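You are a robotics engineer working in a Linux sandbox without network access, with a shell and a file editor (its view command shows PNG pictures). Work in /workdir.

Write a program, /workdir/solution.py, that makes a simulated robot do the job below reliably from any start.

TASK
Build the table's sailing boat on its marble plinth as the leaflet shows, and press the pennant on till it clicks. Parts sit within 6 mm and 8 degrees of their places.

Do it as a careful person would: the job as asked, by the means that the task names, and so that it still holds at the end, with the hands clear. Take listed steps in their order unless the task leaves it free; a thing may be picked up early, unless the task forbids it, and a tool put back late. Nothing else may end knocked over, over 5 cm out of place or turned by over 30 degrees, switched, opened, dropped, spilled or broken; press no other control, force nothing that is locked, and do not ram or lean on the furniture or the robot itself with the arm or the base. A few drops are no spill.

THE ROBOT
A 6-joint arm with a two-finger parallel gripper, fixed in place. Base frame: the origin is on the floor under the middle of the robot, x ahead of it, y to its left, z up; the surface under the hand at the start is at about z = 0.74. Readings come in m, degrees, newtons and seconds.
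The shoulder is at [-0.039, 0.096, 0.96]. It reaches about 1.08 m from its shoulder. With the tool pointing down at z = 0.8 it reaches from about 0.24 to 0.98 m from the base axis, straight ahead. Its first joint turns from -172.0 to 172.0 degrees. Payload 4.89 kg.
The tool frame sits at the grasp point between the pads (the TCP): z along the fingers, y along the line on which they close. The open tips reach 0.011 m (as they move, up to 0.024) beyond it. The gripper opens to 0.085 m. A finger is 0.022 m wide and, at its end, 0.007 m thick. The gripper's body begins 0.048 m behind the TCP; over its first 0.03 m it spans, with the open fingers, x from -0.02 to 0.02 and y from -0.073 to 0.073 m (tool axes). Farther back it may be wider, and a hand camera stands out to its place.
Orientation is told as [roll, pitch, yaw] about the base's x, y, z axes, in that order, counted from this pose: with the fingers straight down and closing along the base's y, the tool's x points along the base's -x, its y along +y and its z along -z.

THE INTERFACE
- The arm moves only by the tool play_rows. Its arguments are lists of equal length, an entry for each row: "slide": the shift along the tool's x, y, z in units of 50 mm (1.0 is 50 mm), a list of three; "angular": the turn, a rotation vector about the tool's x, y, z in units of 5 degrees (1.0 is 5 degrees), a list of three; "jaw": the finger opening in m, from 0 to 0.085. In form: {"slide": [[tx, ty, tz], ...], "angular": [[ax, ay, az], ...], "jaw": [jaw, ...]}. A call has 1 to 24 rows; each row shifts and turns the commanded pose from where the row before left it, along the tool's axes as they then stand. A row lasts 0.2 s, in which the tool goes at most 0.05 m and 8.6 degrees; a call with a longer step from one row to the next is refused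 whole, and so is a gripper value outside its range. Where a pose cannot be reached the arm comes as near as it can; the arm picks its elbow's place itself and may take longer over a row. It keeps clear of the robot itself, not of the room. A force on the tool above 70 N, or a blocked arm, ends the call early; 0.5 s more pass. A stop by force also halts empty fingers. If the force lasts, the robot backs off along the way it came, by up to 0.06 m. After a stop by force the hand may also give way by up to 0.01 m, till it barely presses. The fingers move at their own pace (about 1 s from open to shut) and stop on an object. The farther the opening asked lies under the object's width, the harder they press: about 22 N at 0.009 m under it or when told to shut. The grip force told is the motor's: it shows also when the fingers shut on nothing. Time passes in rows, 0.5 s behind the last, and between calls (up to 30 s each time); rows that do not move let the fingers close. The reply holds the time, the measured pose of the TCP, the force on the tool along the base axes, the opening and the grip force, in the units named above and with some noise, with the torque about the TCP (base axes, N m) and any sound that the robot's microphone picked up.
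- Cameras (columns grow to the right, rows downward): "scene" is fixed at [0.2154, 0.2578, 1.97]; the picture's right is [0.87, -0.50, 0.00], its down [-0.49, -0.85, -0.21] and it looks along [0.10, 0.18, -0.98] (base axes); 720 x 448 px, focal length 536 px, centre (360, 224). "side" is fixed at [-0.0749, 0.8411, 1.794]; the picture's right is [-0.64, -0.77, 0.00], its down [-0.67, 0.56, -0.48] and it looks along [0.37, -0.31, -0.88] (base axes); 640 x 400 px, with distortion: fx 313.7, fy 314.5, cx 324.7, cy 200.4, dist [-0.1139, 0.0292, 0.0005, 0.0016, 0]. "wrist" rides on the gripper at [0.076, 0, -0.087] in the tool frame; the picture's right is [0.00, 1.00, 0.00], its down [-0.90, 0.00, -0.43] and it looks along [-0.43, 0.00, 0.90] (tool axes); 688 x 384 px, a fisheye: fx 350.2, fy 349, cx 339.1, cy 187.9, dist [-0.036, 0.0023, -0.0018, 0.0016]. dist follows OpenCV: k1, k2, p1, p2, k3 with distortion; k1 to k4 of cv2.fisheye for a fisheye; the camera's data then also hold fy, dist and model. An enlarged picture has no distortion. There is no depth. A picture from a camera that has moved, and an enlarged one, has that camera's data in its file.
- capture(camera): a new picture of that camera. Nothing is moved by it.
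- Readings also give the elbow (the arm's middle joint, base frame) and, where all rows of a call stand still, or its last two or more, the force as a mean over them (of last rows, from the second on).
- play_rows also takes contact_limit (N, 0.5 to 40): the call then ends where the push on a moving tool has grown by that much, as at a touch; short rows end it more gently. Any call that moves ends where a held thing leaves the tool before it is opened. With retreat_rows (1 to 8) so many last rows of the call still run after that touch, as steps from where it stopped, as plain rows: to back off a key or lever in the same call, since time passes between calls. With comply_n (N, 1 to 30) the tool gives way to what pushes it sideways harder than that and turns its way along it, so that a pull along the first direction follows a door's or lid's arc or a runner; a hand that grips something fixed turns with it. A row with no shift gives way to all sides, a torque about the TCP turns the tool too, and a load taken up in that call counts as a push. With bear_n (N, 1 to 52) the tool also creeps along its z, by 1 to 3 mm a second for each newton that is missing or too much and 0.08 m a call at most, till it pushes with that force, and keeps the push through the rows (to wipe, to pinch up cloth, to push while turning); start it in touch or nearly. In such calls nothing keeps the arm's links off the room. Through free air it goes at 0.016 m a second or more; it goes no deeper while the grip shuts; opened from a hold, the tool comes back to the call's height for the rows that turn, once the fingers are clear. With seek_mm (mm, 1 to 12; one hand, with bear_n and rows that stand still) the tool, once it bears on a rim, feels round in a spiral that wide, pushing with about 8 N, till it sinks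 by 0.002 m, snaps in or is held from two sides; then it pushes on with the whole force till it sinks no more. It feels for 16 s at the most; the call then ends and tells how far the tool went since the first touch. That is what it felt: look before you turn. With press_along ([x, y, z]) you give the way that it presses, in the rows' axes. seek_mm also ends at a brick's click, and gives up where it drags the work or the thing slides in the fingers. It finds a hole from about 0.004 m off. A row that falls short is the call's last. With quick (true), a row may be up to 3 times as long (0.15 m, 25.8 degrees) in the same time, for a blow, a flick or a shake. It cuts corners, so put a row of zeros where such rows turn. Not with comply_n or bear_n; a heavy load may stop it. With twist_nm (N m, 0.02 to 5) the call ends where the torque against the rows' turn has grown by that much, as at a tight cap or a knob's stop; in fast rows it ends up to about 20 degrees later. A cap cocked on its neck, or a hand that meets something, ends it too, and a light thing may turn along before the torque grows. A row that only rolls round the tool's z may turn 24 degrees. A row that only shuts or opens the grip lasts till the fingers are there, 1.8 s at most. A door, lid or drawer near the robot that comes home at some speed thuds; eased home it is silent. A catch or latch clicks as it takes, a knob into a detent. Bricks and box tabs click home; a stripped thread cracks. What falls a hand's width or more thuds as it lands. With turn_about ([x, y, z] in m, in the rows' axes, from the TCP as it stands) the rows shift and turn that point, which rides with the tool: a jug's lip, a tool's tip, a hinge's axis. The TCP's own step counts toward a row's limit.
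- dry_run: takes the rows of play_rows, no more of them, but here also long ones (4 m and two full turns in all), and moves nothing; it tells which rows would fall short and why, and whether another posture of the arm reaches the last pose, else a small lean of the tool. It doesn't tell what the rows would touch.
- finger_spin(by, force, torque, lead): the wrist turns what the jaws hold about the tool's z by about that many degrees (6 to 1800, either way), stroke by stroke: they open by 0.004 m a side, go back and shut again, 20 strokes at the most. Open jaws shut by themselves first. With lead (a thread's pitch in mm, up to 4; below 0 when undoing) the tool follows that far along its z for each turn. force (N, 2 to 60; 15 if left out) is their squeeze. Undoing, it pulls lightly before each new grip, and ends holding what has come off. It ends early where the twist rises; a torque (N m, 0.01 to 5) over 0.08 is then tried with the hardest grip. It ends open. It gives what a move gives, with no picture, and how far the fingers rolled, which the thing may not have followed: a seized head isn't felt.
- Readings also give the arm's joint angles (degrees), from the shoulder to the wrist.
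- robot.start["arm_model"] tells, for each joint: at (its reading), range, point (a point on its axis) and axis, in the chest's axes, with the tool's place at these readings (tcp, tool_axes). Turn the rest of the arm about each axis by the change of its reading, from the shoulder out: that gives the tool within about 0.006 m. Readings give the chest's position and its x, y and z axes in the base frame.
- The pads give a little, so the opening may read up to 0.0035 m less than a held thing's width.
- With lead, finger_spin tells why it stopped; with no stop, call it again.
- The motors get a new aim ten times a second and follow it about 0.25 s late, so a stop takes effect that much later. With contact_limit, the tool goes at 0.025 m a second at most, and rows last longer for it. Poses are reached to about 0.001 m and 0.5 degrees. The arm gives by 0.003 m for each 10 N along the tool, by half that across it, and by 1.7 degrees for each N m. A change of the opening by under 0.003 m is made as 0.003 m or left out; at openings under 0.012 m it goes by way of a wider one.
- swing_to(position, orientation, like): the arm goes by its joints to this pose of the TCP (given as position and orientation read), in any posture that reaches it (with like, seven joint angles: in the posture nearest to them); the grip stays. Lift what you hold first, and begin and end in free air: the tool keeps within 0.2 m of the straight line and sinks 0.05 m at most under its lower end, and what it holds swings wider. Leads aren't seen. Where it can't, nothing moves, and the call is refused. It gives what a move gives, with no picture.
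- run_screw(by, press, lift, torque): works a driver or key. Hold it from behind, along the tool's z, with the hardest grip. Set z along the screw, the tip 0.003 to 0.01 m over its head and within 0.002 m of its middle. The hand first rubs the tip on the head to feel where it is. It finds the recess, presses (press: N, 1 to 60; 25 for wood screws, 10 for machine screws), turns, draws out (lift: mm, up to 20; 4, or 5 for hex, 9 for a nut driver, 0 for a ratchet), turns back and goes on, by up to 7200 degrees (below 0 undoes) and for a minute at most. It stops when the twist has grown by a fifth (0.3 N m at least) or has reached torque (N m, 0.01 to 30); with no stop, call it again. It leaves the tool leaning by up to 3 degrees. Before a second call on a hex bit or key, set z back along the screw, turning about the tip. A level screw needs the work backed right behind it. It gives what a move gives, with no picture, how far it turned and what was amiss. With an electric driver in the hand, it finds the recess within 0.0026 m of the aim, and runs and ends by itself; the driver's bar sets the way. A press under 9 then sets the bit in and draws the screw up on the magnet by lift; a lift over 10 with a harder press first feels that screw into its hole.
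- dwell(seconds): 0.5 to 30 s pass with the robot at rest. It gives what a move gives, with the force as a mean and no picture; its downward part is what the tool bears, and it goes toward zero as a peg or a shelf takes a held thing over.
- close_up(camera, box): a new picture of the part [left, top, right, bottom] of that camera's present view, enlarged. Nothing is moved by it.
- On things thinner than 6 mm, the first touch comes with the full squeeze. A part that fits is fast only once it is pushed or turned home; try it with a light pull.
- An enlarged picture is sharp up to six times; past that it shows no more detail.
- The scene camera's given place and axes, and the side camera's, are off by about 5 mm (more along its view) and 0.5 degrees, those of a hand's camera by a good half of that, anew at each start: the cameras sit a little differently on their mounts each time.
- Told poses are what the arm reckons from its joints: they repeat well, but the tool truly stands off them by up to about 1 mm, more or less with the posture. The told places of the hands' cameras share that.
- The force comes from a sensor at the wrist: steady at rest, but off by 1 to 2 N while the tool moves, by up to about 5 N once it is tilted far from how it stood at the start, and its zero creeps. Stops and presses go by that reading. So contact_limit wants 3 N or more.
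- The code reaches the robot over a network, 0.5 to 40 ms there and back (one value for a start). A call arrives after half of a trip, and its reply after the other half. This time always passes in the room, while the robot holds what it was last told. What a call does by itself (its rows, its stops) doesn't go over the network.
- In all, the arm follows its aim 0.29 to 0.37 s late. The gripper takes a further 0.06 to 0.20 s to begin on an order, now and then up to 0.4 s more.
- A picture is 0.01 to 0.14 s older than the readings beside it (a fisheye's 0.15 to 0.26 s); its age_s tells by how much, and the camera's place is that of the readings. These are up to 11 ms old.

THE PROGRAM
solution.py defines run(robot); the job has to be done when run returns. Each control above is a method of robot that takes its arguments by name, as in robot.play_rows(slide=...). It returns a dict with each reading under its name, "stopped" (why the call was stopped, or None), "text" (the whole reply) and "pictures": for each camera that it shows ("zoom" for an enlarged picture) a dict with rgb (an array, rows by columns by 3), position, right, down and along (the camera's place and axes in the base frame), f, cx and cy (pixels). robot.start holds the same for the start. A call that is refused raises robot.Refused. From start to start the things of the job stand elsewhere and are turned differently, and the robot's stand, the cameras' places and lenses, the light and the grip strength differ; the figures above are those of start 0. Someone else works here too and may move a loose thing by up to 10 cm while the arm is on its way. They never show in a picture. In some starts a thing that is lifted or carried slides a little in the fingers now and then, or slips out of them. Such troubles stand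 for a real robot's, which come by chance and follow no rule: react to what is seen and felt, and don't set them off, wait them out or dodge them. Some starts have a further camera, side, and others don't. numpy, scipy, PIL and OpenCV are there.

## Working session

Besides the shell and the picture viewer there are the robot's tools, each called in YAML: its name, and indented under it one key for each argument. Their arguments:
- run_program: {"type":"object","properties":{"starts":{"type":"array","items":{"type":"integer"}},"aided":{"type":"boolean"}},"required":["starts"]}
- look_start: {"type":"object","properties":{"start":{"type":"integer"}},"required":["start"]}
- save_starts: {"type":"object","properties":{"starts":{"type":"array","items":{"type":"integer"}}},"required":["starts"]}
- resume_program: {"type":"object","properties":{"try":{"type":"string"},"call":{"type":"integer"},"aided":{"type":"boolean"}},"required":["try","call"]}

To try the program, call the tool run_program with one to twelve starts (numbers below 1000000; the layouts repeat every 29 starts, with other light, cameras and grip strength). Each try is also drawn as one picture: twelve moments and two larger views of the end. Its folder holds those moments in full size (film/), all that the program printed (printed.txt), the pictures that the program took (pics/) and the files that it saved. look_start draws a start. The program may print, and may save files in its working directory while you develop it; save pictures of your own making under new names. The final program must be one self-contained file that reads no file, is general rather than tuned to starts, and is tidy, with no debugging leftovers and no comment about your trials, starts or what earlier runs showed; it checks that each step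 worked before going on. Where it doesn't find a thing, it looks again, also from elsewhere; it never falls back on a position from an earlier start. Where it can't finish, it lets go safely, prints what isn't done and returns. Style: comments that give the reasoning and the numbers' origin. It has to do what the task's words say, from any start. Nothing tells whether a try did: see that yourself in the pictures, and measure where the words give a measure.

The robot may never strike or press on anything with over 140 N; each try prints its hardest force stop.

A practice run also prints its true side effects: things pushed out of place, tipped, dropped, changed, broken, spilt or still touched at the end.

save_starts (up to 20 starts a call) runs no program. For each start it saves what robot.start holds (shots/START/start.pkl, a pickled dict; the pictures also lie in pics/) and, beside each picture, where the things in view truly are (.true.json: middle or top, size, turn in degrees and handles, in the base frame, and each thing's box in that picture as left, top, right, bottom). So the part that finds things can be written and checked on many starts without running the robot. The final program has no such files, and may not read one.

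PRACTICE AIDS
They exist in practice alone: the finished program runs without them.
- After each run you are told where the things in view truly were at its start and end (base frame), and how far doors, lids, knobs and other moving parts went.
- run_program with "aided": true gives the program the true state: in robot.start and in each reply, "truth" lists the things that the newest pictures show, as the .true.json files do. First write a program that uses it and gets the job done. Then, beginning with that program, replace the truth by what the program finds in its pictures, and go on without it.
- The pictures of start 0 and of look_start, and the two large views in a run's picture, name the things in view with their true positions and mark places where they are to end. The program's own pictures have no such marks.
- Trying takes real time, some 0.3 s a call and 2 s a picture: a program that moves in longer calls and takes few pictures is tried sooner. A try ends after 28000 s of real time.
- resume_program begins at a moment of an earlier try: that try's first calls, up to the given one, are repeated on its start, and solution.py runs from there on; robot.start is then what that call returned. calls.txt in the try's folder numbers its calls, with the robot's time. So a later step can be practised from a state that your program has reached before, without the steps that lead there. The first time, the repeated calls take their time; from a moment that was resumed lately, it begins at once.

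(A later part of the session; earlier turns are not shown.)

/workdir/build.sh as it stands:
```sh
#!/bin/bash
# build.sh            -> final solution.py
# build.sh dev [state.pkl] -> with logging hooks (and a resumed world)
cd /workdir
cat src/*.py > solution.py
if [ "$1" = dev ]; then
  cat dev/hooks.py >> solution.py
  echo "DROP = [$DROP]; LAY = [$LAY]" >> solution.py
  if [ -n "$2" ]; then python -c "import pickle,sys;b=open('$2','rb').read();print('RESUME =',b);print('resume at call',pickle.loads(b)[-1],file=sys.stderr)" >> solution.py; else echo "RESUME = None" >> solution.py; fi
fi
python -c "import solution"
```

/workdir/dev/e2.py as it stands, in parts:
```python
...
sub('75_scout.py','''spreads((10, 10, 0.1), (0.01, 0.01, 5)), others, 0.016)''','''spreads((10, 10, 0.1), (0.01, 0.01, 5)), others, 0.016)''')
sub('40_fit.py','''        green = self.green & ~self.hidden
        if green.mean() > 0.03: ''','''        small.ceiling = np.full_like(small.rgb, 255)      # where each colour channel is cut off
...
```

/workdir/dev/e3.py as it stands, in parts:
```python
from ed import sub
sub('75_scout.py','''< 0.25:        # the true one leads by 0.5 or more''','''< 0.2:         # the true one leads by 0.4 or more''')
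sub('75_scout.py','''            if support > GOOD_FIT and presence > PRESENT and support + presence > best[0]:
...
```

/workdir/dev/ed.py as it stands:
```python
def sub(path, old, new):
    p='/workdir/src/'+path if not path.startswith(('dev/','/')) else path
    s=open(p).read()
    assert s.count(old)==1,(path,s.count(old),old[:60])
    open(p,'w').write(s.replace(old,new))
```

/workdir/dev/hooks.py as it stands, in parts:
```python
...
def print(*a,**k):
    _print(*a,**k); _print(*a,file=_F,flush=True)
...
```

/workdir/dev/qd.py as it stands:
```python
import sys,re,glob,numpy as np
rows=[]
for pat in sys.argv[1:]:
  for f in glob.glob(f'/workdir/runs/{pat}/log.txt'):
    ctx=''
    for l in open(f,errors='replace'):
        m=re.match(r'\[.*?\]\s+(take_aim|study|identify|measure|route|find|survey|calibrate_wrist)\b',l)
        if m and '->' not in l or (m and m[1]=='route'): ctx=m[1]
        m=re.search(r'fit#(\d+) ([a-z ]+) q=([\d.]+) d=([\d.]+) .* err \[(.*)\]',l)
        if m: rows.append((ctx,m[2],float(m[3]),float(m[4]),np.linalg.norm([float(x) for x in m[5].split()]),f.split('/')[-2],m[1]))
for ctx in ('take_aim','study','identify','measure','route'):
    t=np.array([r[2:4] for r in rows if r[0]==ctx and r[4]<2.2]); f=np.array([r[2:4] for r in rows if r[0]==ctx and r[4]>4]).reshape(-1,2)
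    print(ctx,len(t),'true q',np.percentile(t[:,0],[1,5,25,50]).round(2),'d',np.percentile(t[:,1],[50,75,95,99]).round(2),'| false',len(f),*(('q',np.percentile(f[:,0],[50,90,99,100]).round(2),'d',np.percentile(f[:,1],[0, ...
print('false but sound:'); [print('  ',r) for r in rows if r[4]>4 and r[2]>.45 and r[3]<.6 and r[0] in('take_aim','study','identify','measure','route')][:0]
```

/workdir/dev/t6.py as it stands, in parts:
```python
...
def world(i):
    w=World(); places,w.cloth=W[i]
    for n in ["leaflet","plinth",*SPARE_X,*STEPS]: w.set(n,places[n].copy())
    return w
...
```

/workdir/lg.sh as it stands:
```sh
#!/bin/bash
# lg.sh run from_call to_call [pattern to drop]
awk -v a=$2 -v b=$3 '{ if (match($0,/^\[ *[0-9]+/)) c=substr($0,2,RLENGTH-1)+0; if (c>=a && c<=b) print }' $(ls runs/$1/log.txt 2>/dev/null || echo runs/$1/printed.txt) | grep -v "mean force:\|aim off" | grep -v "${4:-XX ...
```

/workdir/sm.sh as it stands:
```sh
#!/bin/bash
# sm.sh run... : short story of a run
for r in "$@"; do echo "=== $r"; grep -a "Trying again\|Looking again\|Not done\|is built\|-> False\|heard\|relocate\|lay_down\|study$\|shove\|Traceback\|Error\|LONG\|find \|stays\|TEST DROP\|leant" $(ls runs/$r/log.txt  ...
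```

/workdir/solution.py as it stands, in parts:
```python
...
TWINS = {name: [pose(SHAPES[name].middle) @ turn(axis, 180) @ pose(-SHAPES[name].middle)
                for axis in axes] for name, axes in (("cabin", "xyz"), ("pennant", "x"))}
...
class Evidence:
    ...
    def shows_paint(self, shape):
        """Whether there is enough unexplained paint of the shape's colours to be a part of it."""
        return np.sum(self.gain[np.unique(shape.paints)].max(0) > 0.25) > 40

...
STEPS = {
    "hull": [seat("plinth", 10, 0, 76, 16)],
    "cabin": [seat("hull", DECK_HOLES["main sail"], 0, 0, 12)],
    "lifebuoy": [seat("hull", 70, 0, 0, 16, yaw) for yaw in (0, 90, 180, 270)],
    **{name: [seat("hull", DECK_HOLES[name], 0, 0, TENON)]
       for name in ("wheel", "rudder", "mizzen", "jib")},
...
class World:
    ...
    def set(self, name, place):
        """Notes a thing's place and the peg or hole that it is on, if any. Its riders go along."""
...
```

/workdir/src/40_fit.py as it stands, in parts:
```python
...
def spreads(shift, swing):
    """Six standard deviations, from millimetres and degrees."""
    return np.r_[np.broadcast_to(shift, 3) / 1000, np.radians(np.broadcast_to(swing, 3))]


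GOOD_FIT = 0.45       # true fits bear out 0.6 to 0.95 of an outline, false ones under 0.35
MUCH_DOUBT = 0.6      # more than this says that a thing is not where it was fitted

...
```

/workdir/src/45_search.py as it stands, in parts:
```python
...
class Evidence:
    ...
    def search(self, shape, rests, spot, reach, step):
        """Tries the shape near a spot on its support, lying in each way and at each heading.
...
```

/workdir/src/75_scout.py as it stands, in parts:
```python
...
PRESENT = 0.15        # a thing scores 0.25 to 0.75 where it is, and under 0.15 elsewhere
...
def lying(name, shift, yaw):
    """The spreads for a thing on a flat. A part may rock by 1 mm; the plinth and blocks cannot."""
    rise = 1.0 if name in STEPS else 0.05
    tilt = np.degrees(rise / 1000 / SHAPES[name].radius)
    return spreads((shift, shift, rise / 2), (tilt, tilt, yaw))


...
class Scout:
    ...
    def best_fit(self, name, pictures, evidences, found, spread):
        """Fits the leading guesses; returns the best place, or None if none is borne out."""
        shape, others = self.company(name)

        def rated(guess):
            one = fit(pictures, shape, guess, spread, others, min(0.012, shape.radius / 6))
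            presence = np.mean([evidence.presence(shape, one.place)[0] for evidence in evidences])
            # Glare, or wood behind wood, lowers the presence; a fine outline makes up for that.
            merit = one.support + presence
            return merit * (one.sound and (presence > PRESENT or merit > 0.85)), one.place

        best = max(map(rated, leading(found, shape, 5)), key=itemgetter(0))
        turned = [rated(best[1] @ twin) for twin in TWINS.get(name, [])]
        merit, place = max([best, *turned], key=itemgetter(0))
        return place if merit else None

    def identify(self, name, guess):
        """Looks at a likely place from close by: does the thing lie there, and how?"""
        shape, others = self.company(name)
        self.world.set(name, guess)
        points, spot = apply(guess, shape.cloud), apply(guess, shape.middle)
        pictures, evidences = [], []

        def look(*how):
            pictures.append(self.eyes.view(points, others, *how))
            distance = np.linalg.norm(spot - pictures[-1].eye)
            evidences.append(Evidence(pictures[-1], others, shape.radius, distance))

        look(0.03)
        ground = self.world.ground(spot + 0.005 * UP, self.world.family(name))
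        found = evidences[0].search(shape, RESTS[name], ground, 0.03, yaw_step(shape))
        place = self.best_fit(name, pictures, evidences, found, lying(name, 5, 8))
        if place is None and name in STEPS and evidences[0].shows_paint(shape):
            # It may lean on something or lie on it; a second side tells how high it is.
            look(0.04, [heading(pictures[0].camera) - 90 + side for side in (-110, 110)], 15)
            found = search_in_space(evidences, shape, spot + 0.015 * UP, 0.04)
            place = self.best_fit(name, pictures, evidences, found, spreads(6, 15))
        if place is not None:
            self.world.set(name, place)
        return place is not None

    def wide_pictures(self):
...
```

```bash
cd /workdir && python dev/qd.py '030_*' '034_*' | head -20; ./lg.sh 036_start64 0 2000 presence | grep -a "identify\|fit#.*cabin\|Trying\|relocate\|measure" | head -90
```

```text
take_aim 506 true q [0.34 0.64 0.83 0.89] d [0.07 0.2  0.49 0.66] | false 75 q [0.19 0.35 0.81 0.81] d [0.   0.   0.63 0.77]
study 47 true q [0.03 0.04 0.54 0.88] d [0.14 0.46 0.93 0.95] | false 116 q [0.11 0.2  0.88 0.88] d [0.45 0.46 0.86 0.93]
identify 368 true q [0.14 0.26 0.77 0.89] d [0.1  0.32 0.73 0.87] | false 365 q [0.17 0.4  0.61 0.65] d [0.   0.39 0.7  0.88]
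measure 405 true q [0.27 0.67 0.83 0.89] d [0.07 0.14 0.37 0.8 ] | false 164 q [0.14 0.35 0.48 0.48] d [0.65 0.68 0.72 0.88]
route 245 true q [0.67 0.75 0.88 0.93] d [0.03 0.1  0.29 0.39] | false 5 q [0.83 0.88 0.89 0.89] d [0.   0.   0.   0.08]
false but sound:
   ('identify', 'wheel', 0.5, 0.52, np.float64(5.856398210504474), '030_start30', '58')
   ('route', 'jib', 0.89, 0.0, np.float64(4.881280569686606), '030_start47', '112')
   ('take_aim', 'jib', 0.72, 0.0, np.float64(4.867997534921315), '030_start47', '113')
   ('identify', 'wheel', 0.55, 0.39, np.float64(5.601972866767564), '030_start46', '58')
   ('route', 'jib', 0.67, 0.17, np.float64(4.507660146905487), '030_start46', '102')
   ('identify', 'wheel', 0.51, 0.52, np.float64(5.674936122988522), '034_start30', '58')
   ('study', 'hull', 0.88, 0.47, np.float64(4.133775513982345), '034_start30', '76')
   ('study', 'hull', 0.88, 0.45, np.float64(4.214759779631574), '034_start30', '80')
   ('study', 'hull', 0.88, 0.46, np.float64(4.2194075413498515), '034_start30', '84')
   ('identify', 'wheel', 0.5, 0.56, np.float64(5.394867931655047), '034_start30', '166')
   ('identify', 'wheel', 0.57, 0.38, np.float64(6.0792186998001645), '034_start65', '107')
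   ('route', 'jib', 0.83, 0.08, np.float64(4.619372251724253), '034_start65', '134')
   ('take_aim', 'jib', 0.69, 0.0, np.float64(4.31042921296708), '034_start65', '135')
   ('study', 'main sail', 0.48, 0.52, np.float64(4.4767063785778936), '034_start64', '236')
[113     0]   measure cabin
[116   336]    fit#1 cabin q=0.00 d=0.99 moved [0. 0. 0.] [0. 0. 0.] err [-269.73 -259.23   -5.6 ]
[116   336]    fit#2 cabin q=0.00 d=0.99 moved [0. 0. 0.] [0. 0. 0.] err [-269.73 -259.23   -5.6 ]
[116   336]    fit#3 cabin q=0.00 d=0.99 moved [0. 0. 0.] [0. 0. 0.] err [-269.73 -259.23   -5.6 ]
[116   336]    fit#4 cabin q=0.00 d=0.99 moved [0. 0. 0.] [0. 0. 0.] err [-269.73 -259.23   -5.6 ]
[116   336]   measure -> False
[116   336]    identify cabin
[119   342]     fit#5 cabin q=0.09 d=0.88 moved [ 1.91  0.01 -0.52] [-0.03 -1.1   0.03] err [-25.33 -24.84   1.99]
[119   342]     fit#6 cabin q=0.08 d=0.88 moved [-1.65  0.06  1.55] [ 0.21 -1.33  0.03] err [-25.47 -24.76   1.99]
[119   342]     fit#7 cabin q=0.08 d=0.88 moved [ 1.49 -0.04  0.55] [-0.21  1.12  0.04] err [-25.29 -24.82   1.99]
[119   342]     fit#8 cabin q=0.09 d=0.87 moved [-2.01 -0.01 -1.51] [ 0.26  1.26 -0.08] err [-25.38 -24.79   1.98]
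[119   342]     fit#9 cabin q=0.04 d=0.94 moved [-0.01 -0.02 -2.87] [-0.04  1.19 -0.02] err [-23.1  -28.48   2.01]
[119   342]     fit#10 cabin q=0.09 d=0.87 moved [ 0.8   0.02 -0.32] [0.05 0.5  0.  ] err [-26.22 -24.74   2.  ]
[119   342]     fit#11 cabin q=0.09 d=0.88 moved [-0.76 -0.02  0.11] [-0.08 -0.47 -0.02] err [-26.16 -24.72   2.  ]
[119   342]     fit#12 cabin q=0.10 d=0.87 moved [-0.86 -0.05 -0.1 ] [ 0.01  0.47 -0.09] err [-26.11 -24.75   1.97]
[122   348]     fit#13 cabin q=0.09 d=0.97 moved [-0.83  0.29  0.56] [-3.72  1.02  6.76] err [-40.14 -32.59  74.91]
[122   348]     fit#14 cabin q=0.07 d=0.96 moved [-0.66  0.78  0.3 ] [ 1.16 -0.36  0.53] err [-38.81 -32.56  76.13]
[122   348]     fit#15 cabin q=0.11 d=0.89 moved [-0.04  1.01 -0.37] [-0.59 -1.93  1.44] err [-39.3  -34.34  75.75]
[122   348]     fit#16 cabin q=0.02 d=0.96 moved [2.26 3.93 4.43] [ 3.02 -6.07  5.44] err [-37.05 -32.48  73.85]
[122   348]     fit#17 cabin q=0.10 d=0.92 moved [-0.08 -0.06 -2.56] [2.2  5.98 1.68] err [-40.65 -33.07  75.73]
[122   348]     fit#18 cabin q=0.10 d=0.97 moved [ 0.05  0.33 -0.32] [-0.    0.19  0.31] err [-39.94 -32.33  74.84]
[122   348]     fit#19 cabin q=0.09 d=0.97 moved [ 0.14  0.   -0.12] [-0.   -0.54 -0.02] err [-40.2  -32.29  74.75]
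[122   348]     fit#20 cabin q=0.09 d=0.97 moved [-0.12  0.13  0.14] [-0.    0.09 -0.49] err [-39.84 -32.34  74.94]
[122   348]    identify -> False
[122   348]    identify cabin
[125   359]     fit#21 cabin q=0.07 d=0.87 moved [ 0.05 -0.01  3.72] [-0.09 -4.81 -0.02] err [-45.23   9.54   1.99]
[125   359]     fit#22 cabin q=0.06 d=0.90 moved [ 0.98  0.01 -0.54] [ 0.08 -2.59 -0.  ] err [-45.04   9.41   2.  ]
[125   359]     fit#23 cabin q=0.06 d=0.90 moved [-0.98 -0.01 -2.66] [-0.1   2.55  0.01] err [-45.02   9.48   2.  ]
[125   359]     fit#24 cabin q=0.06 d=0.90 moved [0.07 0.01 0.6 ] [ 0.09  2.62 -0.  ] err [-45.05   9.46   2.  ]
[125   359]     fit#25 cabin q=0.06 d=0.93 moved [-1.04  0.02  0.06] [0.05 1.95 0.03] err [-43.65   7.04   2.  ]
[125   359]     fit#26 cabin q=0.22 d=0.89 moved [-2.75 -0.18 -3.17] [-1.    8.03  0.14] err [-46.31   9.2    1.96]
[125   359]     fit#27 cabin q=0.23 d=0.88 moved [2.31 0.23 3.28] [ 1.02 -8.05  0.14] err [-46.31   9.19   1.96]
[125   359]     fit#28 cabin q=0.21 d=0.88 moved [-0.5   0.12 -3.09] [ 1.04  8.06 -0.15] err [-46.3    9.18   1.96]
[128   365]     fit#29 cabin q=0.04 d=0.94 moved [-0.49 -0.62 -0.31] [-2.05  1.62 -1.28] err [-81.83 -30.14  63.29]
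[128   365]     fit#30 cabin q=0.03 d=0.96 moved [-0.32  0.94 -0.77] [ 2.95 -0.02  0.21] err [-81.33 -31.65  60.47]
[128   365]     fit#31 cabin q=0.05 d=0.92 moved [ 0.91 -1.62 -0.17] [ 0.64 -4.08  0.61] err [-76.21 -34.24  57.42]
[128   365]     fit#32 cabin q=0.06 d=0.89 moved [1.87 2.17 2.09] [ 3.04 -0.59  5.78] err [-80.37 -29.74  69.44]
[128   365]     fit#33 cabin q=0.02 d=0.98 moved [-0.32  0.06  1.8 ] [ 4.1  -4.38 -1.73] err [-84.33 -27.25  68.84]
[128   365]     fit#34 cabin q=0.04 d=0.94 moved [ 0.14 -1.12 -0.93] [-4.08 -0.15 -0.29] err [-81.36 -29.26  63.65]
[128   365]     fit#35 cabin q=0.03 d=0.96 moved [-0.25  0.72 -0.89] [3.12 1.25 0.16] err [-81.63 -29.81  63.44]
[128   365]     fit#36 cabin q=0.04 d=0.94 moved [-0.19  0.37  0.99] [ 3.67 -0.24  0.36] err [-81.56 -29.23  63.58]
[128   365]    identify -> False
[128   365]    identify cabin
[132   381]     fit#37 cabin q=0.06 d=0.93 moved [-1.02  0.09  0.25] [0.33 0.9  0.  ] err [-34.59  -7.75   1.97]
[132   381]     fit#38 cabin q=0.05 d=0.96 moved [ 0.19  0.01 -0.48] [ 0.05 -1.05  0.01] err [-33.75  -7.45   2.  ]
[132   381]     fit#39 cabin q=0.06 d=0.93 moved [-1.93 -0.03 -1.26] [ 0.01  1.35 -0.08] err [-35.42  -7.63   2.  ]
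[132   381]     fit#40 cabin q=0.06 d=0.93 moved [-0.54  0.07  0.47] [0.1  1.12 0.12] err [-33.39  -7.44   2.  ]
[132   381]     fit#41 cabin q=0.09 d=0.96 moved [-0.62  2.68 -0.07] [0.09 0.12 3.99] err [-31.98  -8.58  -5.99]
[132   381]     fit#42 cabin q=0.06 d=0.93 moved [-0.99 -0.02 -0.85] [ 0.1   1.76 -0.09] err [-35.26  -7.6    1.97]
[132   381]     fit#43 cabin q=0.06 d=0.96 moved [ 0.17 -0.03 -0.01] [-0.56 -0.99  0.06] err [-34.59  -7.34   1.94]
[132   381]     fit#44 cabin q=0.07 d=0.93 moved [-1.64 -0.05 -0.13] [-0.27  1.28  0.05] err [-33.17  -7.39   1.95]
[136   392]     fit#45 cabin q=0.14 d=0.82 moved [-1.89 -0.88 -0.45] [ 0.16  1.29 -4.57] err [-16.   -10.89  13.82]
[136   392]     fit#46 cabin q=0.15 d=0.84 moved [-1.24 -2.98 -0.64] [-4.2  -0.6  -3.27] err [-17.44 -10.58   8.55]
[136   392]     fit#47 cabin q=0.10 d=0.88 moved [4.97 1.62 3.25] [-1.61 -4.36  5.13] err [-13.06  -9.88  15.33]
[136   392]     fit#48 cabin q=0.13 d=0.88 moved [1.43 3.84 0.59] [6.65 1.98 5.34] err [-16.16 -11.11   8.84]
[136   392]     fit#49 cabin q=0.09 d=0.89 moved [ 1.3  -2.77  1.21] [ 2.57  3.28 -6.15] err [-16.43  -7.32   9.35]
[136   392]     fit#50 cabin q=0.20 d=0.87 moved [-1.7   1.63  2.99] [ 9.46 -0.07  1.  ] err [-16.49 -11.47  10.62]
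[136   392]     fit#51 cabin q=0.12 d=0.89 moved [ 1.44  0.21 -0.16] [0.5  0.01 0.03] err [-14.83 -10.7   12.97]
[136   392]     fit#52 cabin q=0.11 d=0.88 moved [1.34 0.06 0.15] [0.52 0.07 0.37] err [-14.87 -10.78  13.05]
[136   392]    identify -> False
[139   401]    identify cabin
[142   408]     fit#53 cabin q=0.67 d=0.54 moved [ 1.19 -0.97  0.4 ] [-0.97 -0.07 -0.46] err [ 0.99  0.96 -5.59]
[142   408]     fit#54 cabin q=0.66 d=0.61 moved [-1.19  0.6   0.35] [ 0.95  0.06 -0.46] err [ 0.99  0.95 -5.58]
[142   408]     fit#55 cabin q=0.57 d=0.64 moved [-1.18 -0.26 -0.35] [ 0.98 -0.06  0.46] err [ 0.99  0.95 -5.59]
[142   408]     fit#56 cabin q=0.58 d=0.60 moved [ 1.18  0.63 -0.4 ] [-0.96  0.04  0.45] err [ 0.99  0.95 -5.58]
[142   408]     fit#57 cabin q=0.39 d=0.75 moved [ 0.3  -0.36  1.92] [ 0.23  0.14 -0.91] err [-5.77 -3.16  2.04]
[142   408]     fit#58 cabin q=0.59 d=0.60 moved [ 0.02 -0.05  0.  ] [-0.24 -0.03 -0.02] err [ 1.    0.96 -5.58]
[142   408]     fit#59 cabin q=0.58 d=0.63 moved [ 0.    0.05 -0.  ] [ 0.25  0.01 -0.01] err [ 1.    0.97 -5.59]
[142   408]     fit#60 cabin q=0.67 d=0.60 moved [-0.    0.04  0.01] [ 0.24 -0.03  0.01] err [ 1.    0.96 -5.59]
[142   408]    identify -> True
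[145   414]   fit#61 cabin q=0.48 d=0.71 moved [ 0.68  0.99 -0.05] [-0.18 -0.08  0.08] err [ 2.18  0.87 -5.68]
[145   414]   relocate cabin
[145   414]    measure cabin 0.008
[151   423]     fit#62 cabin q=0.26 d=0.79 moved [ 0.53 -0.27 -0.48] [0.4  0.84 0.81] err [ 0.75  0.04 -5.72]
[151   423]     fit#63 cabin q=0.24 d=0.79 moved [ 0.08 -0.01  0.01] [-0.01 -0.32 -0.3 ] err [ 0.67 -0.03 -5.6 ]
[151   423]     fit#64 cabin q=0.24 d=0.79 moved [-0.09 -0.28 -0.3 ] [ 0.01  0.4  -0.37] err [ 0.65 -0.04 -5.58]
[151   423]     fit#65 cabin q=0.25 d=0.80 moved [0.04 0.27 0.27] [ 0.29 -0.35  0.34] err [ 0.69 -0.02 -5.59]
[151   423]    measure -> False
[151   423]    identify cabin
[154   426]     fit#66 cabin q=0.70 d=0.56 moved [ 0.3  -0.29  0.44] [-0.7  -0.14 -0.43] err [ 1.13  0.73 -5.58]
[154   426]     fit#67 cabin q=0.69 d=0.52 moved [-0.3  -0.06  0.32] [ 0.7   0.14 -0.42] err [ 1.14  0.73 -5.58]
[154   426]     fit#68 cabin q=0.60 d=0.59 moved [-0.25  0.3  -0.32] [ 0.7  -0.14  0.43] err [ 1.13  0.73 -5.58]
[154   426]     fit#69 cabin q=0.60 d=0.59 moved [ 0.25  0.03 -0.43] [-0.72  0.14  0.42] err [ 1.14  0.73 -5.59]
[154   426]     fit#70 cabin q=0.42 d=0.66 moved [-0.67  0.22  2.96] [0.37 0.48 0.38] err [-5.73 -3.06  1.99]
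[154   426]     fit#71 cabin q=0.60 d=0.59 moved [-0.   -0.01 -0.02] [-0.07  0.   -0.  ] err [ 1.13  0.73 -5.55]
[154   426]     fit#72 cabin q=0.60 d=0.59 moved [ 0.01  0.01 -0.02] [ 0.08 -0.02  0.01] err [ 1.12  0.73 -5.54]
[154   426]     fit#73 cabin q=0.69 d=0.52 moved [0.   0.02 0.03] [ 0.09  0.02 -0.01] err [ 1.12  0.73 -5.54]
[154   426]    identify -> True
Trying again, as the cabin was not as it had been seen.
[158   434]   fit#74 cabin q=0.37 d=0.87 moved [-1.05  0.9  -0.07] [-0.17 -0.17  0.01] err [ 1.41  2.12 -5.73]
```

```bash
cd /workdir && cat > /tmp/idq.py <<'E'
import re,glob,numpy as np
out=[]
for f in sorted(glob.glob('runs/030_*/log.txt')+glob.glob('runs/034_*/log.txt')):
    cur=None
    for l in open(f,errors='replace'):
        if re.search(r'\]\s+identify [a-z]',l) and '->' not in l: cur=[]
        m=re.search(r'fit#(\d+) ([a-z ]+) q=([\d.]+) d=([\d.]+) .* err \[(.*)\]',l)
        if m and cur is not None: cur.append((float(m[3]),float(m[4]),m[2],np.linalg.norm([float(x) for x in m[5].split()]).round(1),m[1]))
        if 'identify -> True' in l and cur:
            b=max([c for c in cur if c[1]<.6]); out.append((f.split('/')[1],)+b); cur=None
d=np.array([o[2] for o in out]); print(len(out),np.percentile(d,[50,75,90,95,100]))
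for o in out:
    if o[2]>.28: print(o)
E
python /tmp/idq.py
```

```text
144 [0.06   0.1    0.227  0.2685 0.4   ]
('030_start46', 0.82, 0.34, 'wheel', np.float64(0.7), '56')
('030_start59', 0.62, 0.4, 'rudder', np.float64(0.8), '51')
('034_start30', 0.76, 0.31, 'rudder', np.float64(1.0), '177')
('034_start64', 0.89, 0.39, 'main sail', np.float64(0.6), '199')
```

```bash
cd /workdir/dev && cat > /tmp/e1.py <<'E'
from ed import sub
sub('75_scout.py','''        """Fits the leading guesses; returns the best place, or None if none is borne out."""''',
'''        """Fits the leading guesses; returns the best fit, or None if none is borne out."""''')
sub('75_scout.py','''(presence > PRESENT or merit > 0.85)), one.place
''','''(presence > PRESENT or merit > 0.85)), one
''')
sub('75_scout.py','''        turned = [rated(best[1] @ twin) for twin in TWINS.get(name, [])]
        merit, place = max([best, *turned], key=itemgetter(0))
        return place if merit else None
''','''        turned = [rated(best[1].place @ twin) for twin in TWINS.get(name, [])]
        merit, one = max([best, *turned], key=itemgetter(0))
        return one if merit else None
''')
sub('75_scout.py','''        place = self.best_fit(name, pictures, evidences, found, lying(name, 5, 8))
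        if place is None and name in STEPS and evidences[0].shows_paint(shape):
''','''        best = self.best_fit(name, pictures, evidences, found, lying(name, 5, 8))
        if name in STEPS and (best.doubt > SOME_DOUBT if best else evidences[0].shows_paint(shape)):
''')
sub('75_scout.py','''            place = self.best_fit(name, pictures, evidences, found, spreads(6, 15))
        if place is not None:
            self.world.set(name, place)
        return place is not None
''','''            found += [(np.inf, best.place)] if best else []
            best = self.best_fit(name, pictures, evidences, found, spreads(6, 15)) or best
        if best:
            self.world.set(name, best.place)
        return best is not None
''')
sub('40_fit.py','''MUCH_DOUBT = 0.6 ''','''SOME_DOUBT = 0.4      # more than this is rare for a true fit
MUCH_DOUBT = 0.6 ''')
E
PYTHONPATH=.:$PYTHONPATH python /tmp/e1.py && cd .. && ./build.sh && awk 'length>100{print FILENAME": "FNR}' src/*.py; python -m pyflakes solution.py 2>&1 | head; ./build.sh dev runs/034_start64/state_hull.pkl; tail -2 runs/036_start64/calls.txt; head -3 runs/036_start64/calls.txt; head -5 runs/036_start64/log.txt
```

```text
src/80_builder.py: 350
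python3.13: No module named pyflakes
676 1071.0 s close_up
677 1075.0 s play_rows
1 2.7 s play_rows
2 3.7 s dwell
3 3.7 s capture
[112     0] build hull
[112     0] DONE hull [-0.39 -0.37  0.55] [-0.01 -0.07 -0.2 ] cpu 1 pics 0
[112     0] build cabin
[112     0]  refresh
[113     0]   presence asse 0.65/0.9, asse 0.63/0.0, asse 0.76/1.0, cabi -0.91/1.0resume at call 110
```

```bash
cd /workdir && sed -n 350p src/80_builder.py; ls runs/036_start64 | grep -v jpg; ls runs/034_start64 | grep -v jpg;  ls runs/036_start64/../035_start64 | grep -v jpg; grep -a "build cabin" runs/03[456]_start64/log.txt
```

```text
            if name == "main sail":       # the mast has to find the cabin's hole, and straightens it
calls.txt
corpus.pk
film
film.png
log.txt
pics
printed.txt
solution.py
state_cabin.pkl
state_hull.pkl
state_jib.pkl
state_lifebuoy.pkl
state_mainsail.pkl
state_mizzen.pkl
state_pennant.pkl
state_rudder.pkl
state_wheel.pkl
calls.txt
corpus.pk
film
film.png
log.txt
pics
printed.txt
solution.py
state_cabin.pkl
state_hull.pkl
state_jib.pkl
state_lifebuoy.pkl
state_mizzen.pkl
state_rudder.pkl
state_survey.pkl
state_wheel.pkl
calls.txt
corpus.pk
film
film.png
log.txt
pics
printed.txt
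solution.py
state_cabin.pkl
state_hull.pkl
state_jib.pkl
state_lifebuoy.pkl
state_mizzen.pkl
state_rudder.pkl
state_wheel.pkl
runs/034_start64/log.txt:[110   198] build cabin
runs/035_start64/log.txt:[674     0] build cabin
runs/035_start64/log.txt:[680  1040] build cabin
runs/036_start64/log.txt:[112     0] build cabin
```

```bash
cd /workdir && diff <(cut -d' ' -f1-4 runs/034_start64/calls.txt) <(cut -d' ' -f1-4 runs/036_start64/calls.txt) | head -8; cd dev; cat > /tmp/e2.py <<'E'
from ed import sub
sub('80_builder.py','''"main sail":       # the mast has to find the cabin's hole, and straightens it''','''"main sail":       # its mast must find the cabin's hole; it then lines it up''')
E
PYTHONPATH=.:$PYTHONPATH python /tmp/e2.py; cd ..; ./build.sh dev runs/034_start64/state_hull.pkl; grep -n "33[0-9]\.. s\|32[0-9]\.. s" runs/036_start64/calls.txt
```

```text
203,2514c203,677
< 203 333.4 s play_rows
< 204 334.4 s dwell
< 205 334.4 s capture
< 206 339.6 s play_rows
< 207 340.6 s dwell
< 208 340.6 s close_up
< 209 344.9 s play_rows
195:195 322.3 s play_rows
196:196 323.3 s dwell
197:197 323.3 s close_up
198:198 326.7 s play_rows
199:199 327.7 s dwell
200:200 327.7 s close_up
201:201 327.8 s close_up
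202:202 329.8 s play_rows
203:203 329.8 s capture
204:204 329.9 s capture
205:205 329.9 s capture
206:206 334.5 s play_rows
207:207 335.5 s dwell
208:208 335.5 s close_upresume at call 110
```

resume_program:
  try: "034_start64"
  call: 202
  aided: true

```text
start 64: the program ran to its end; ended at 3825 s after 2924 calls; force stops 0; side effects: none; picture: runs/037_start64/film.png
truly, at the start (base frame, m): boat hull middle [0.805, -0.164, 0.771], turned 91.0 degrees; blue cabin middle [0.489, -0.467, 0.75], turned -62.0 degrees; red lifebuoy middle [0.73, 0.064, 0.745], turned 98.0 degrees; steering wheel middle [0.714, -0.207, 0.748], turned -179.0 degrees; boat rudder middle [0.743, -0.477, 0.746], turned 20.0 degrees; blue mizzen sail middle [0.556, -0.033, 0.816], turned -76.0 degrees; orange jib sail middle [0.64, -0.625, 0.83], turned -92.0 degrees; white main sail middle [0.619, 0.004, 0.846], turned -76.0 degrees; red pennant middle [0.569, -0.656, 0.781], turned -92.0 degrees; marble plinth middle [0.605, -0.3, 0.763], turned -90.0 degrees; sail block middle [0.583, 0.004, 0.755], turned -76.0 degrees
truly, at the end (base frame, m): boat hull middle [0.606, -0.31, 0.801], turned -90.0 degrees; blue cabin middle [0.406, -0.273, 0.75], turned -90.0 degrees; red lifebuoy middle [0.73, 0.064, 0.745], turned 98.0 degrees; steering wheel middle [0.714, -0.207, 0.748], turned -179.0 degrees; boat rudder middle [0.743, -0.477, 0.746], turned 20.0 degrees; blue mizzen sail middle [0.556, -0.033, 0.816], turned -76.0 degrees; orange jib sail middle [0.64, -0.625, 0.83], turned -92.0 degrees; white main sail middle [0.619, 0.004, 0.846], turned -76.0 degrees; red pennant middle [0.569, -0.656, 0.781], turned -92.0 degrees
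Trying again, as the cabin was not as it had been seen.
Trying again, as the cabin has slipped out of the fingers.
Not done, as the cabin would not go in its place. Not in place: cabin, lifebuoy, wheel, rudder, mizzen, jib, main sail, pennant.
```

```bash
cd /workdir && ./sm.sh 037_start64 | head -80
```

```text
=== 037_start64
[116   339]   relocate cabin
[123   350]    measure -> False
[126   353]    identify -> False
[126   353]    find cabin
Trying again, as the cabin was not as it had been seen.
[193   442]   enter -> False
[194   444]  lower -> False
[194   444]  study
[241   499]   enter -> False
[242   500]  lower -> False
[242   500]  study
[316   587]   enter -> False
[317   589]  lower -> False
[317   589]  lay_down
[384   668]   enter -> False
[385   670]  lower -> False
[385   670]  study
[432   726]   enter -> False
[433   727]  lower -> False
[433   727]  study
[508   815]   enter -> False
[509   816]  lower -> False
[509   816]  lay_down
[579   899]   enter -> False
[580   900]  lower -> False
[580   900]  study
[622   952]   enter -> False
[623   954]  lower -> False
[623   954]  study
[700  1042]   enter -> False
[701  1043]  lower -> False
[701  1043]  lay_down
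[770  1125]   enter -> False
[771  1126]  lower -> False
[771  1126]  study
[819  1184]   enter -> False
[820  1185]  lower -> False
[820  1185]  study
[900  1278]   enter -> False
[901  1280]  lower -> False
[901  1280]  lay_down
[970  1364]   enter -> False
[971  1365]  lower -> False
[971  1365]  study
[1019  1422]   enter -> False
[1020  1423]  lower -> False
[1020  1423]  study
[1094  1506]   enter -> False
[1095  1507]  lower -> False
[1095  1507]  lay_down
[1164  1589]   enter -> False
[1165  1590]  lower -> False
[1165  1590]  study
[1213  1647]   enter -> False
[1214  1648]  lower -> False
[1214  1648]  study
[1221  1658]  take_aim -> False
[1221  1658]  study
[1297  1745]   enter -> False
[1298  1746]  lower -> False
[1298  1746]  lay_down
[1366  1828]   enter -> False
[1367  1830]  lower -> False
[1367  1830]  study
[1415  1887]   enter -> False
[1416  1888]  lower -> False
[1416  1888]  study
[1489  1975]   enter -> False
[1490  1976]  lower -> False
[1490  1976]  lay_down
[1559  2058]   enter -> False
[1560  2060]  lower -> False
[1560  2060]  study
[1604  2114]   enter -> False
[1605  2116]  lower -> False
[1605  2116]  study
[1685  2207]   enter -> False
[1686  2209]  lower -> False
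[1686  2209]  lay_down
```

View /workdir/runs/037_start64/film.png

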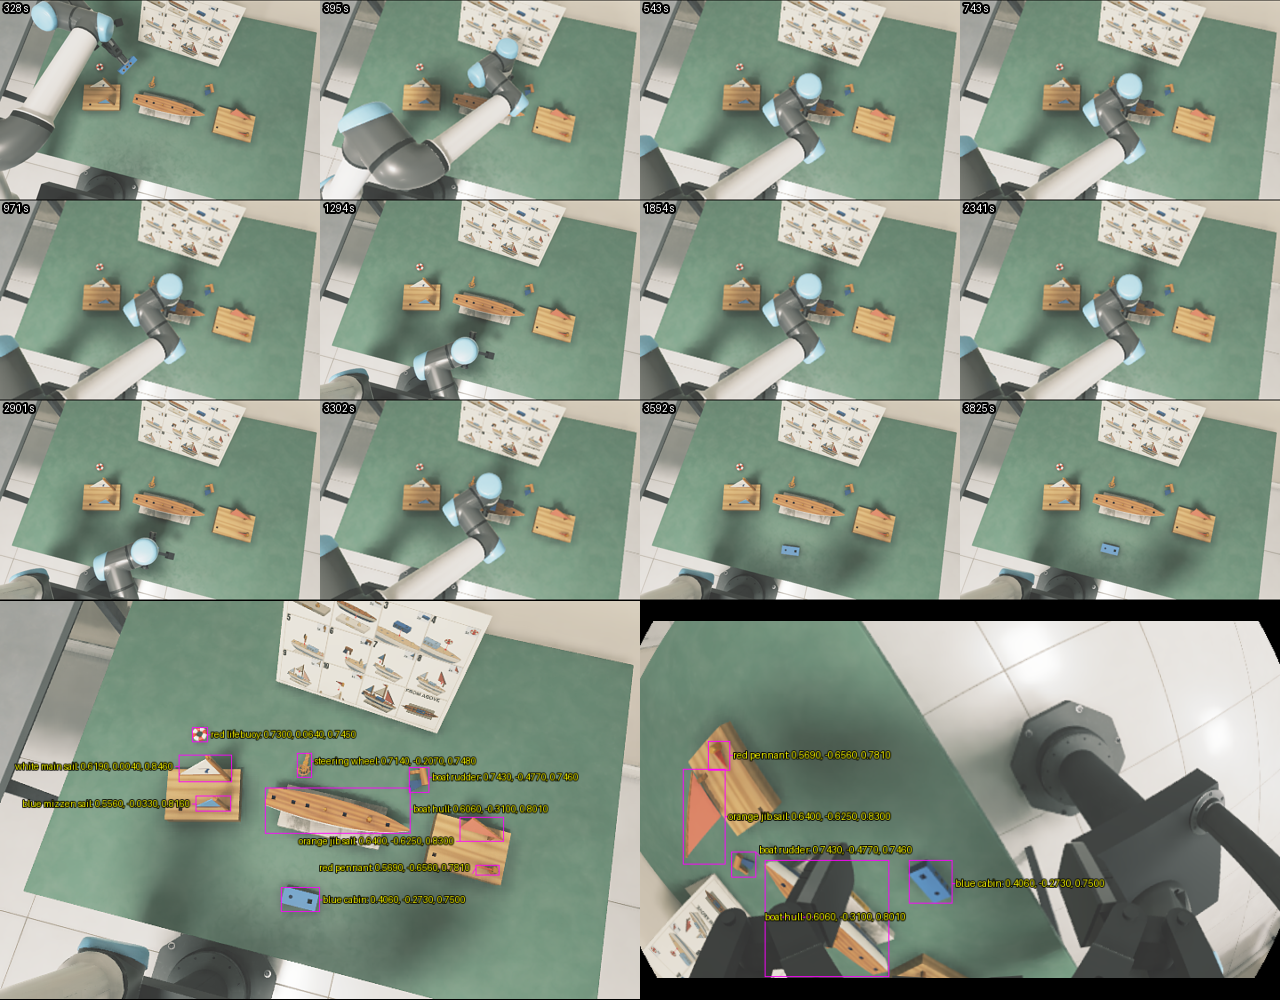

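```bash
cd /workdir && ./lg.sh 037_start64 126 205 presence | cut -c1-200; ./lg.sh 037_start64 317 345 presence
```

```text
[126   353]     fit#6 cabin q=0.01 d=0.97 moved [-0.11  0.01  3.27] [-0.05 -1.02  0.01] err [-164.35 -111.06   -2.01]
[126   353]     fit#7 cabin q=0.01 d=0.97 moved [ 0.69  0.01 -2.47] [ 0.05 -1.03 -0.02] err [-164.43 -111.27   -2.01]
[126   353]     fit#8 cabin q=0.01 d=0.97 moved [-0.22 -0.02 -3.3 ] [-0.05  1.03 -0.01] err [-164.3  -110.81   -2.01]
[126   353]     fit#9 cabin q=0.01 d=0.97 moved [0.1  0.   2.47] [0.05 1.02 0.01] err [-164.36 -111.05   -2.01]
[126   353]     fit#10 cabin q=0.00 d=0.98 moved [ 0.   -0.    0.01] [ 0.   -0.02 -0.  ] err [-165.59 -123.35   -2.  ]
[126   353]     fit#11 cabin q=0.10 d=0.96 moved [-2.83 -0.06 -4.45] [-0.01 13.57 -0.16] err [-163.66 -111.07   -2.01]
[126   353]     fit#12 cabin q=0.10 d=0.96 moved [ 1.54 -0.07  6.34] [  0.01 -13.57  -0.16] err [-163.66 -111.07   -2.01]
[126   353]     fit#13 cabin q=0.11 d=0.96 moved [-3.15  0.06 -5.78] [ 0.01 13.57  0.16] err [-163.67 -111.07   -2.01]
[126   353]    identify -> False
[126   353]    find cabin
[129   358]     identify cabin
[132   364]      fit#14 cabin q=0.36 d=0.84 moved [-0.22  0.46  0.16] [-0.13 -0.1   0.39] err [ 5.72 -0.8  -9.84]
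[132   364]      fit#15 cabin q=0.35 d=0.85 moved [ 0.06 -0.12  0.09] [ 0.26 -0.02  0.44] err [ 5.6  -0.93 -9.88]
[132   364]      fit#16 cabin q=0.35 d=0.85 moved [ 0.67  0.21 -0.  ] [ 0.02 -0.36 -0.29] err [ 5.98 -0.54 -9.81]
[132   364]      fit#17 cabin q=0.34 d=0.82 moved [-0.59 -0.45 -0.27] [-0.04  0.32 -0.31] err [ 5.93 -0.59 -9.81]
[132   364]      fit#18 cabin q=0.13 d=0.84 moved [-0.9   0.19 -0.14] [-0.28  2.28  0.55] err [ 0.27 -1.89 -2.02]
[132   364]      fit#19 cabin q=0.35 d=0.81 moved [-0.4   0.1  -0.25] [0.08 0.34 0.12] err [ 5.93 -0.54 -9.73]
[132   364]      fit#20 cabin q=0.35 d=0.84 moved [0.49 0.   0.05] [-0.12 -0.4   0.15] err [ 5.99 -0.48 -9.73]
[132   364]      fit#21 cabin q=0.36 d=0.84 moved [-0.02  0.06  0.06] [ 0.19 -0.04  0.02] err [ 5.68 -0.81 -9.8 ]
[135   370]      fit#22 cabin q=0.68 d=0.50 moved [0.69 2.79 1.7 ] [23.46  1.79 -3.46] err [ 1.06 -0.1  -0.13]
[135   370]      fit#23 cabin q=0.73 d=0.36 moved [-0.31  4.97  6.84] [26.44 -6.64  1.95] err [ 1.06 -0.09 -0.12]
[135   370]      fit#24 cabin q=0.74 d=0.34 moved [-0.08 -1.54  5.32] [-24.12  -4.44   2.94] err [ 1.05 -0.1  -0.12]
[135   370]      fit#25 cabin q=0.68 d=0.50 moved [ 2.27 -0.49  2.62] [-4.16 -4.66 -0.06] err [ 1.09 -0.09 -0.16]
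[135   370]      fit#26 cabin q=0.72 d=0.46 moved [ 0.78 -6.07 -3.89] [-19.68   6.77  -5.72] err [ 1.18 -0.07 -0.26]
[135   370]      fit#27 cabin q=0.83 d=0.26 moved [-0.   -0.01 -0.  ] [-0.03  0.01 -0.  ] err [ 1.05 -0.1  -0.12]
[135   370]      fit#28 cabin q=0.72 d=0.45 moved [ 0.14  0.27 -0.09] [ 1.91 -0.02  0.05] err [ 1.17 -0.07 -0.25]
[135   370]      fit#29 cabin q=0.68 d=0.50 moved [0.04 0.13 0.02] [ 0.65  0.04 -0.02] err [ 1.09 -0.09 -0.16]
[135   370]     identify -> True
Trying again, as the cabin was not as it had been seen.
[135   370]  refresh
[136   370]  pick cabin
[136   370]   route
[136   370]   route -> hull w 0.036 tcp [-23.     0.    27.61] z [ 0.  0. -1.] 0.0s
[139   379]   fit#30 cabin q=0.89 d=0.12 moved [ 0.66 -0.07  0.61] [0.66 0.03 0.03] err [ 0.6  -0.39  0.64]
[139   379]   grasp 0.036
[141   382]    . 8 5 [ 701.4 -328.4  789.2] F [-0.3, -0.2, -0.3] w 0.0483 
[142   384]    . 7 5 [ 698.2 -328.2  778. ] F [-0.2, -0.2, 0.0] w 0.0483 
[148   390]    feel [-0.48  0.2   0.11] [ 698.3 -328.4  778. ] 0.0483
[151   394]   feel [-0.75 -0.2  -0.59] [ 697.4 -328.3  785.4] 0.0359
[153   396]   feel [-0.39  0.32 -1.01] [ 698.1 -327.9  797.7] 0.0359
[153   396]  take_aim 0.35
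[156   400]   fit#31 cabin q=0.86 d=0.13 moved [ 0.18  0.11 -0.6 ] [-0.05  0.14 -0.57] err [ 0.65 -0.34  0.45]
[156   400]   fit#32 hull q=0.70 d=0.31 moved [-0.12  0.24 -0.25] [-0.    0.01  0.2 ] err [ 0.61 -0.3  -0.02]
[156   400]  take_aim -> True
[156   400]  lower
[157   402]   enter 0.012 -0.004
[163   408]    . 20 4 [ 606.  -302.9  855.5] F [0.0, 0.0, 0.1] w 0.0359 TOUCH 6
[164   410]    . 16 7 [ 606.1 -303.   855.5] F [0.4, 0.1, 0.4] w 0.0359 TOUCH 5
[167   414]    . 19 4 [ 605.2 -304.1  855.4] F [-0.1, 0.1, 0.1] w 0.0359 TOUCH 7
[168   415]    . 16 7 [ 605.2 -304.2  855.3] F [-0.3, 0.1, 0.3] w 0.0359 TOUCH 6
[175   422]    . 20 4 [ 606.7 -302.4  855.4] F [-0.2, -0.1, 0.0] w 0.0359 TOUCH 7
[176   424]    . 16 7 [ 606.8 -302.5  855.4] F [0.1, -0.7, 0.3] w 0.0359 TOUCH 5
[183   431]    . 20 4 [ 605.8 -301.8  855.5] F [-0.2, -0.4, -0.5] w 0.0359 TOUCH 6
[184   433]    . 16 7 [ 605.9 -301.8  855.5] F [0.2, -0.7, 0.5] w 0.0359 TOUCH 5
[191   440]    . 19 4 [ 604.2 -302.2  855.5] F [-0.5, -0.3, 0.7] w 0.0359 TOUCH 6
[192   441]    . 16 7 [ 604.3 -302.3  855.5] F [-0.3, -0.7, 0.8] w 0.0359 TOUCH 5
[193   442]   enter -> False
[194   444]  lower -> False
[194   444]  study
[198   450]   fit#33 cabin q=0.91 d=0.07 moved [-0.08  0.39 -0.01] [ 0.11  0.08 -0.39] err [ 1.3  -0.04 -0.32]
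[198   450]  study -> True
[198   450]  take_aim 0.6
[201   455]   fit#34 cabin q=0.87 d=0.12 moved [-0.01 -0.32 -0.26] [-0.18  0.1  -0.42] err [ 0.46 -0.78  0.05]
[201   455]   fit#35 hull q=0.66 d=0.45 moved [-0.07 -0.37 -0.33] [0.   0.   0.06] err [ 0.23 -0.23 -0.35]
[201   455]  take_aim -> True
[201   455]  lower
[202   456]   enter 0.012 -0.004
[317   589]  lower -> False
[317   589]  lay_down
[319   596]   . 22 3.5 [ 406.3 -271.7  769.1] F [-0.2, 0.0, -0.5] w 0.0359 
[321   600]   identify cabin
[324   602]    fit#39 cabin q=0.98 d=0.01 moved [ 0.78 -0.1   0.43] [ 0.06  0.07 -0.12] err [ 0.66 -0.68  0.49]
[324   602]    fit#40 cabin q=0.86 d=0.30 moved [ 0.8   0.13 -0.43] [ 0.06 -0.07  0.11] err [ 0.66 -0.68  0.49]
[324   602]    fit#41 cabin q=0.85 d=0.29 moved [-0.77  0.01  0.48] [-0.06 -0.13 -0.11] err [ 0.66 -0.68  0.47]
[324   602]    fit#42 cabin q=0.78 d=0.35 moved [-0.82 -0.03 -0.48] [-0.05  0.14  0.11] err [ 0.65 -0.68  0.47]
[324   602]    fit#43 cabin q=0.08 d=0.91 moved [ 1.29 -0.   -0.68] [-0.1   1.58  0.04] err [ 0.36 -2.64  8.  ]
[324   602]    fit#44 cabin q=0.86 d=0.30 moved [ 0.01 -0.   -0.03] [ 0.    0.01 -0.  ] err [ 0.66 -0.69  0.52]
[324   602]    fit#45 cabin q=0.78 d=0.35 moved [-0.01 -0.   -0.02] [ 0.01  0.02 -0.  ] err [ 0.66 -0.69  0.51]
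[324   602]    fit#46 cabin q=0.85 d=0.28 moved [-0.01  0.    0.03] [-0. -0.  0.] err [ 0.66 -0.7   0.52]
[324   602]   identify -> True
[324   602]  refresh
[325   602]  pick cabin
[325   602]   route
[325   602]   route -> hull w 0.036 tcp [-23.     0.    27.61] z [ 0.  0. -1.] 0.0s
[328   606]   fit#47 cabin q=0.97 d=0.02 moved [ 0.11  0.17 -0.11] [-0.07 -0.03  0.01] err [ 0.83 -0.78  0.37]
[328   606]   grasp 0.036
[330   609]    . 8 5 [ 407.2 -272.3  779.1] F [-0.1, -0.2, 0.5] w 0.0481 
[331   611]    . 6 5 [ 407.5 -272.6  767.5] F [-0.1, 0.1, -0.3] w 0.0481 
[337   616]    feel [-0.22 -0.11 -0.4 ] [ 407.3 -271.6  767.3] 0.0481
[340   621]   feel [ 0.45 -0.79 -0.73] [ 407.1 -271.7  776. ] 0.0359
[342   623]   feel [ 0.05 -0.37 -0.68] [ 407.3 -271.7  787.4] 0.0359
[342   623]  take_aim 0.35
[345   626]   fit#48 cabin q=0.89 d=0.08 moved [0.06 0.01 0.39] [ 0.29  0.31 -0.3 ] err [-0.29 -0.15  0.8 ]
[345   626]   fit#49 hull q=0.91 d=0.17 moved [0.34 0.07 0.07] [ 0.    0.01 -0.07] err [ 0.59 -0.38 -0.18]
[345   626]  take_aim -> True
[345   626]  lower
```

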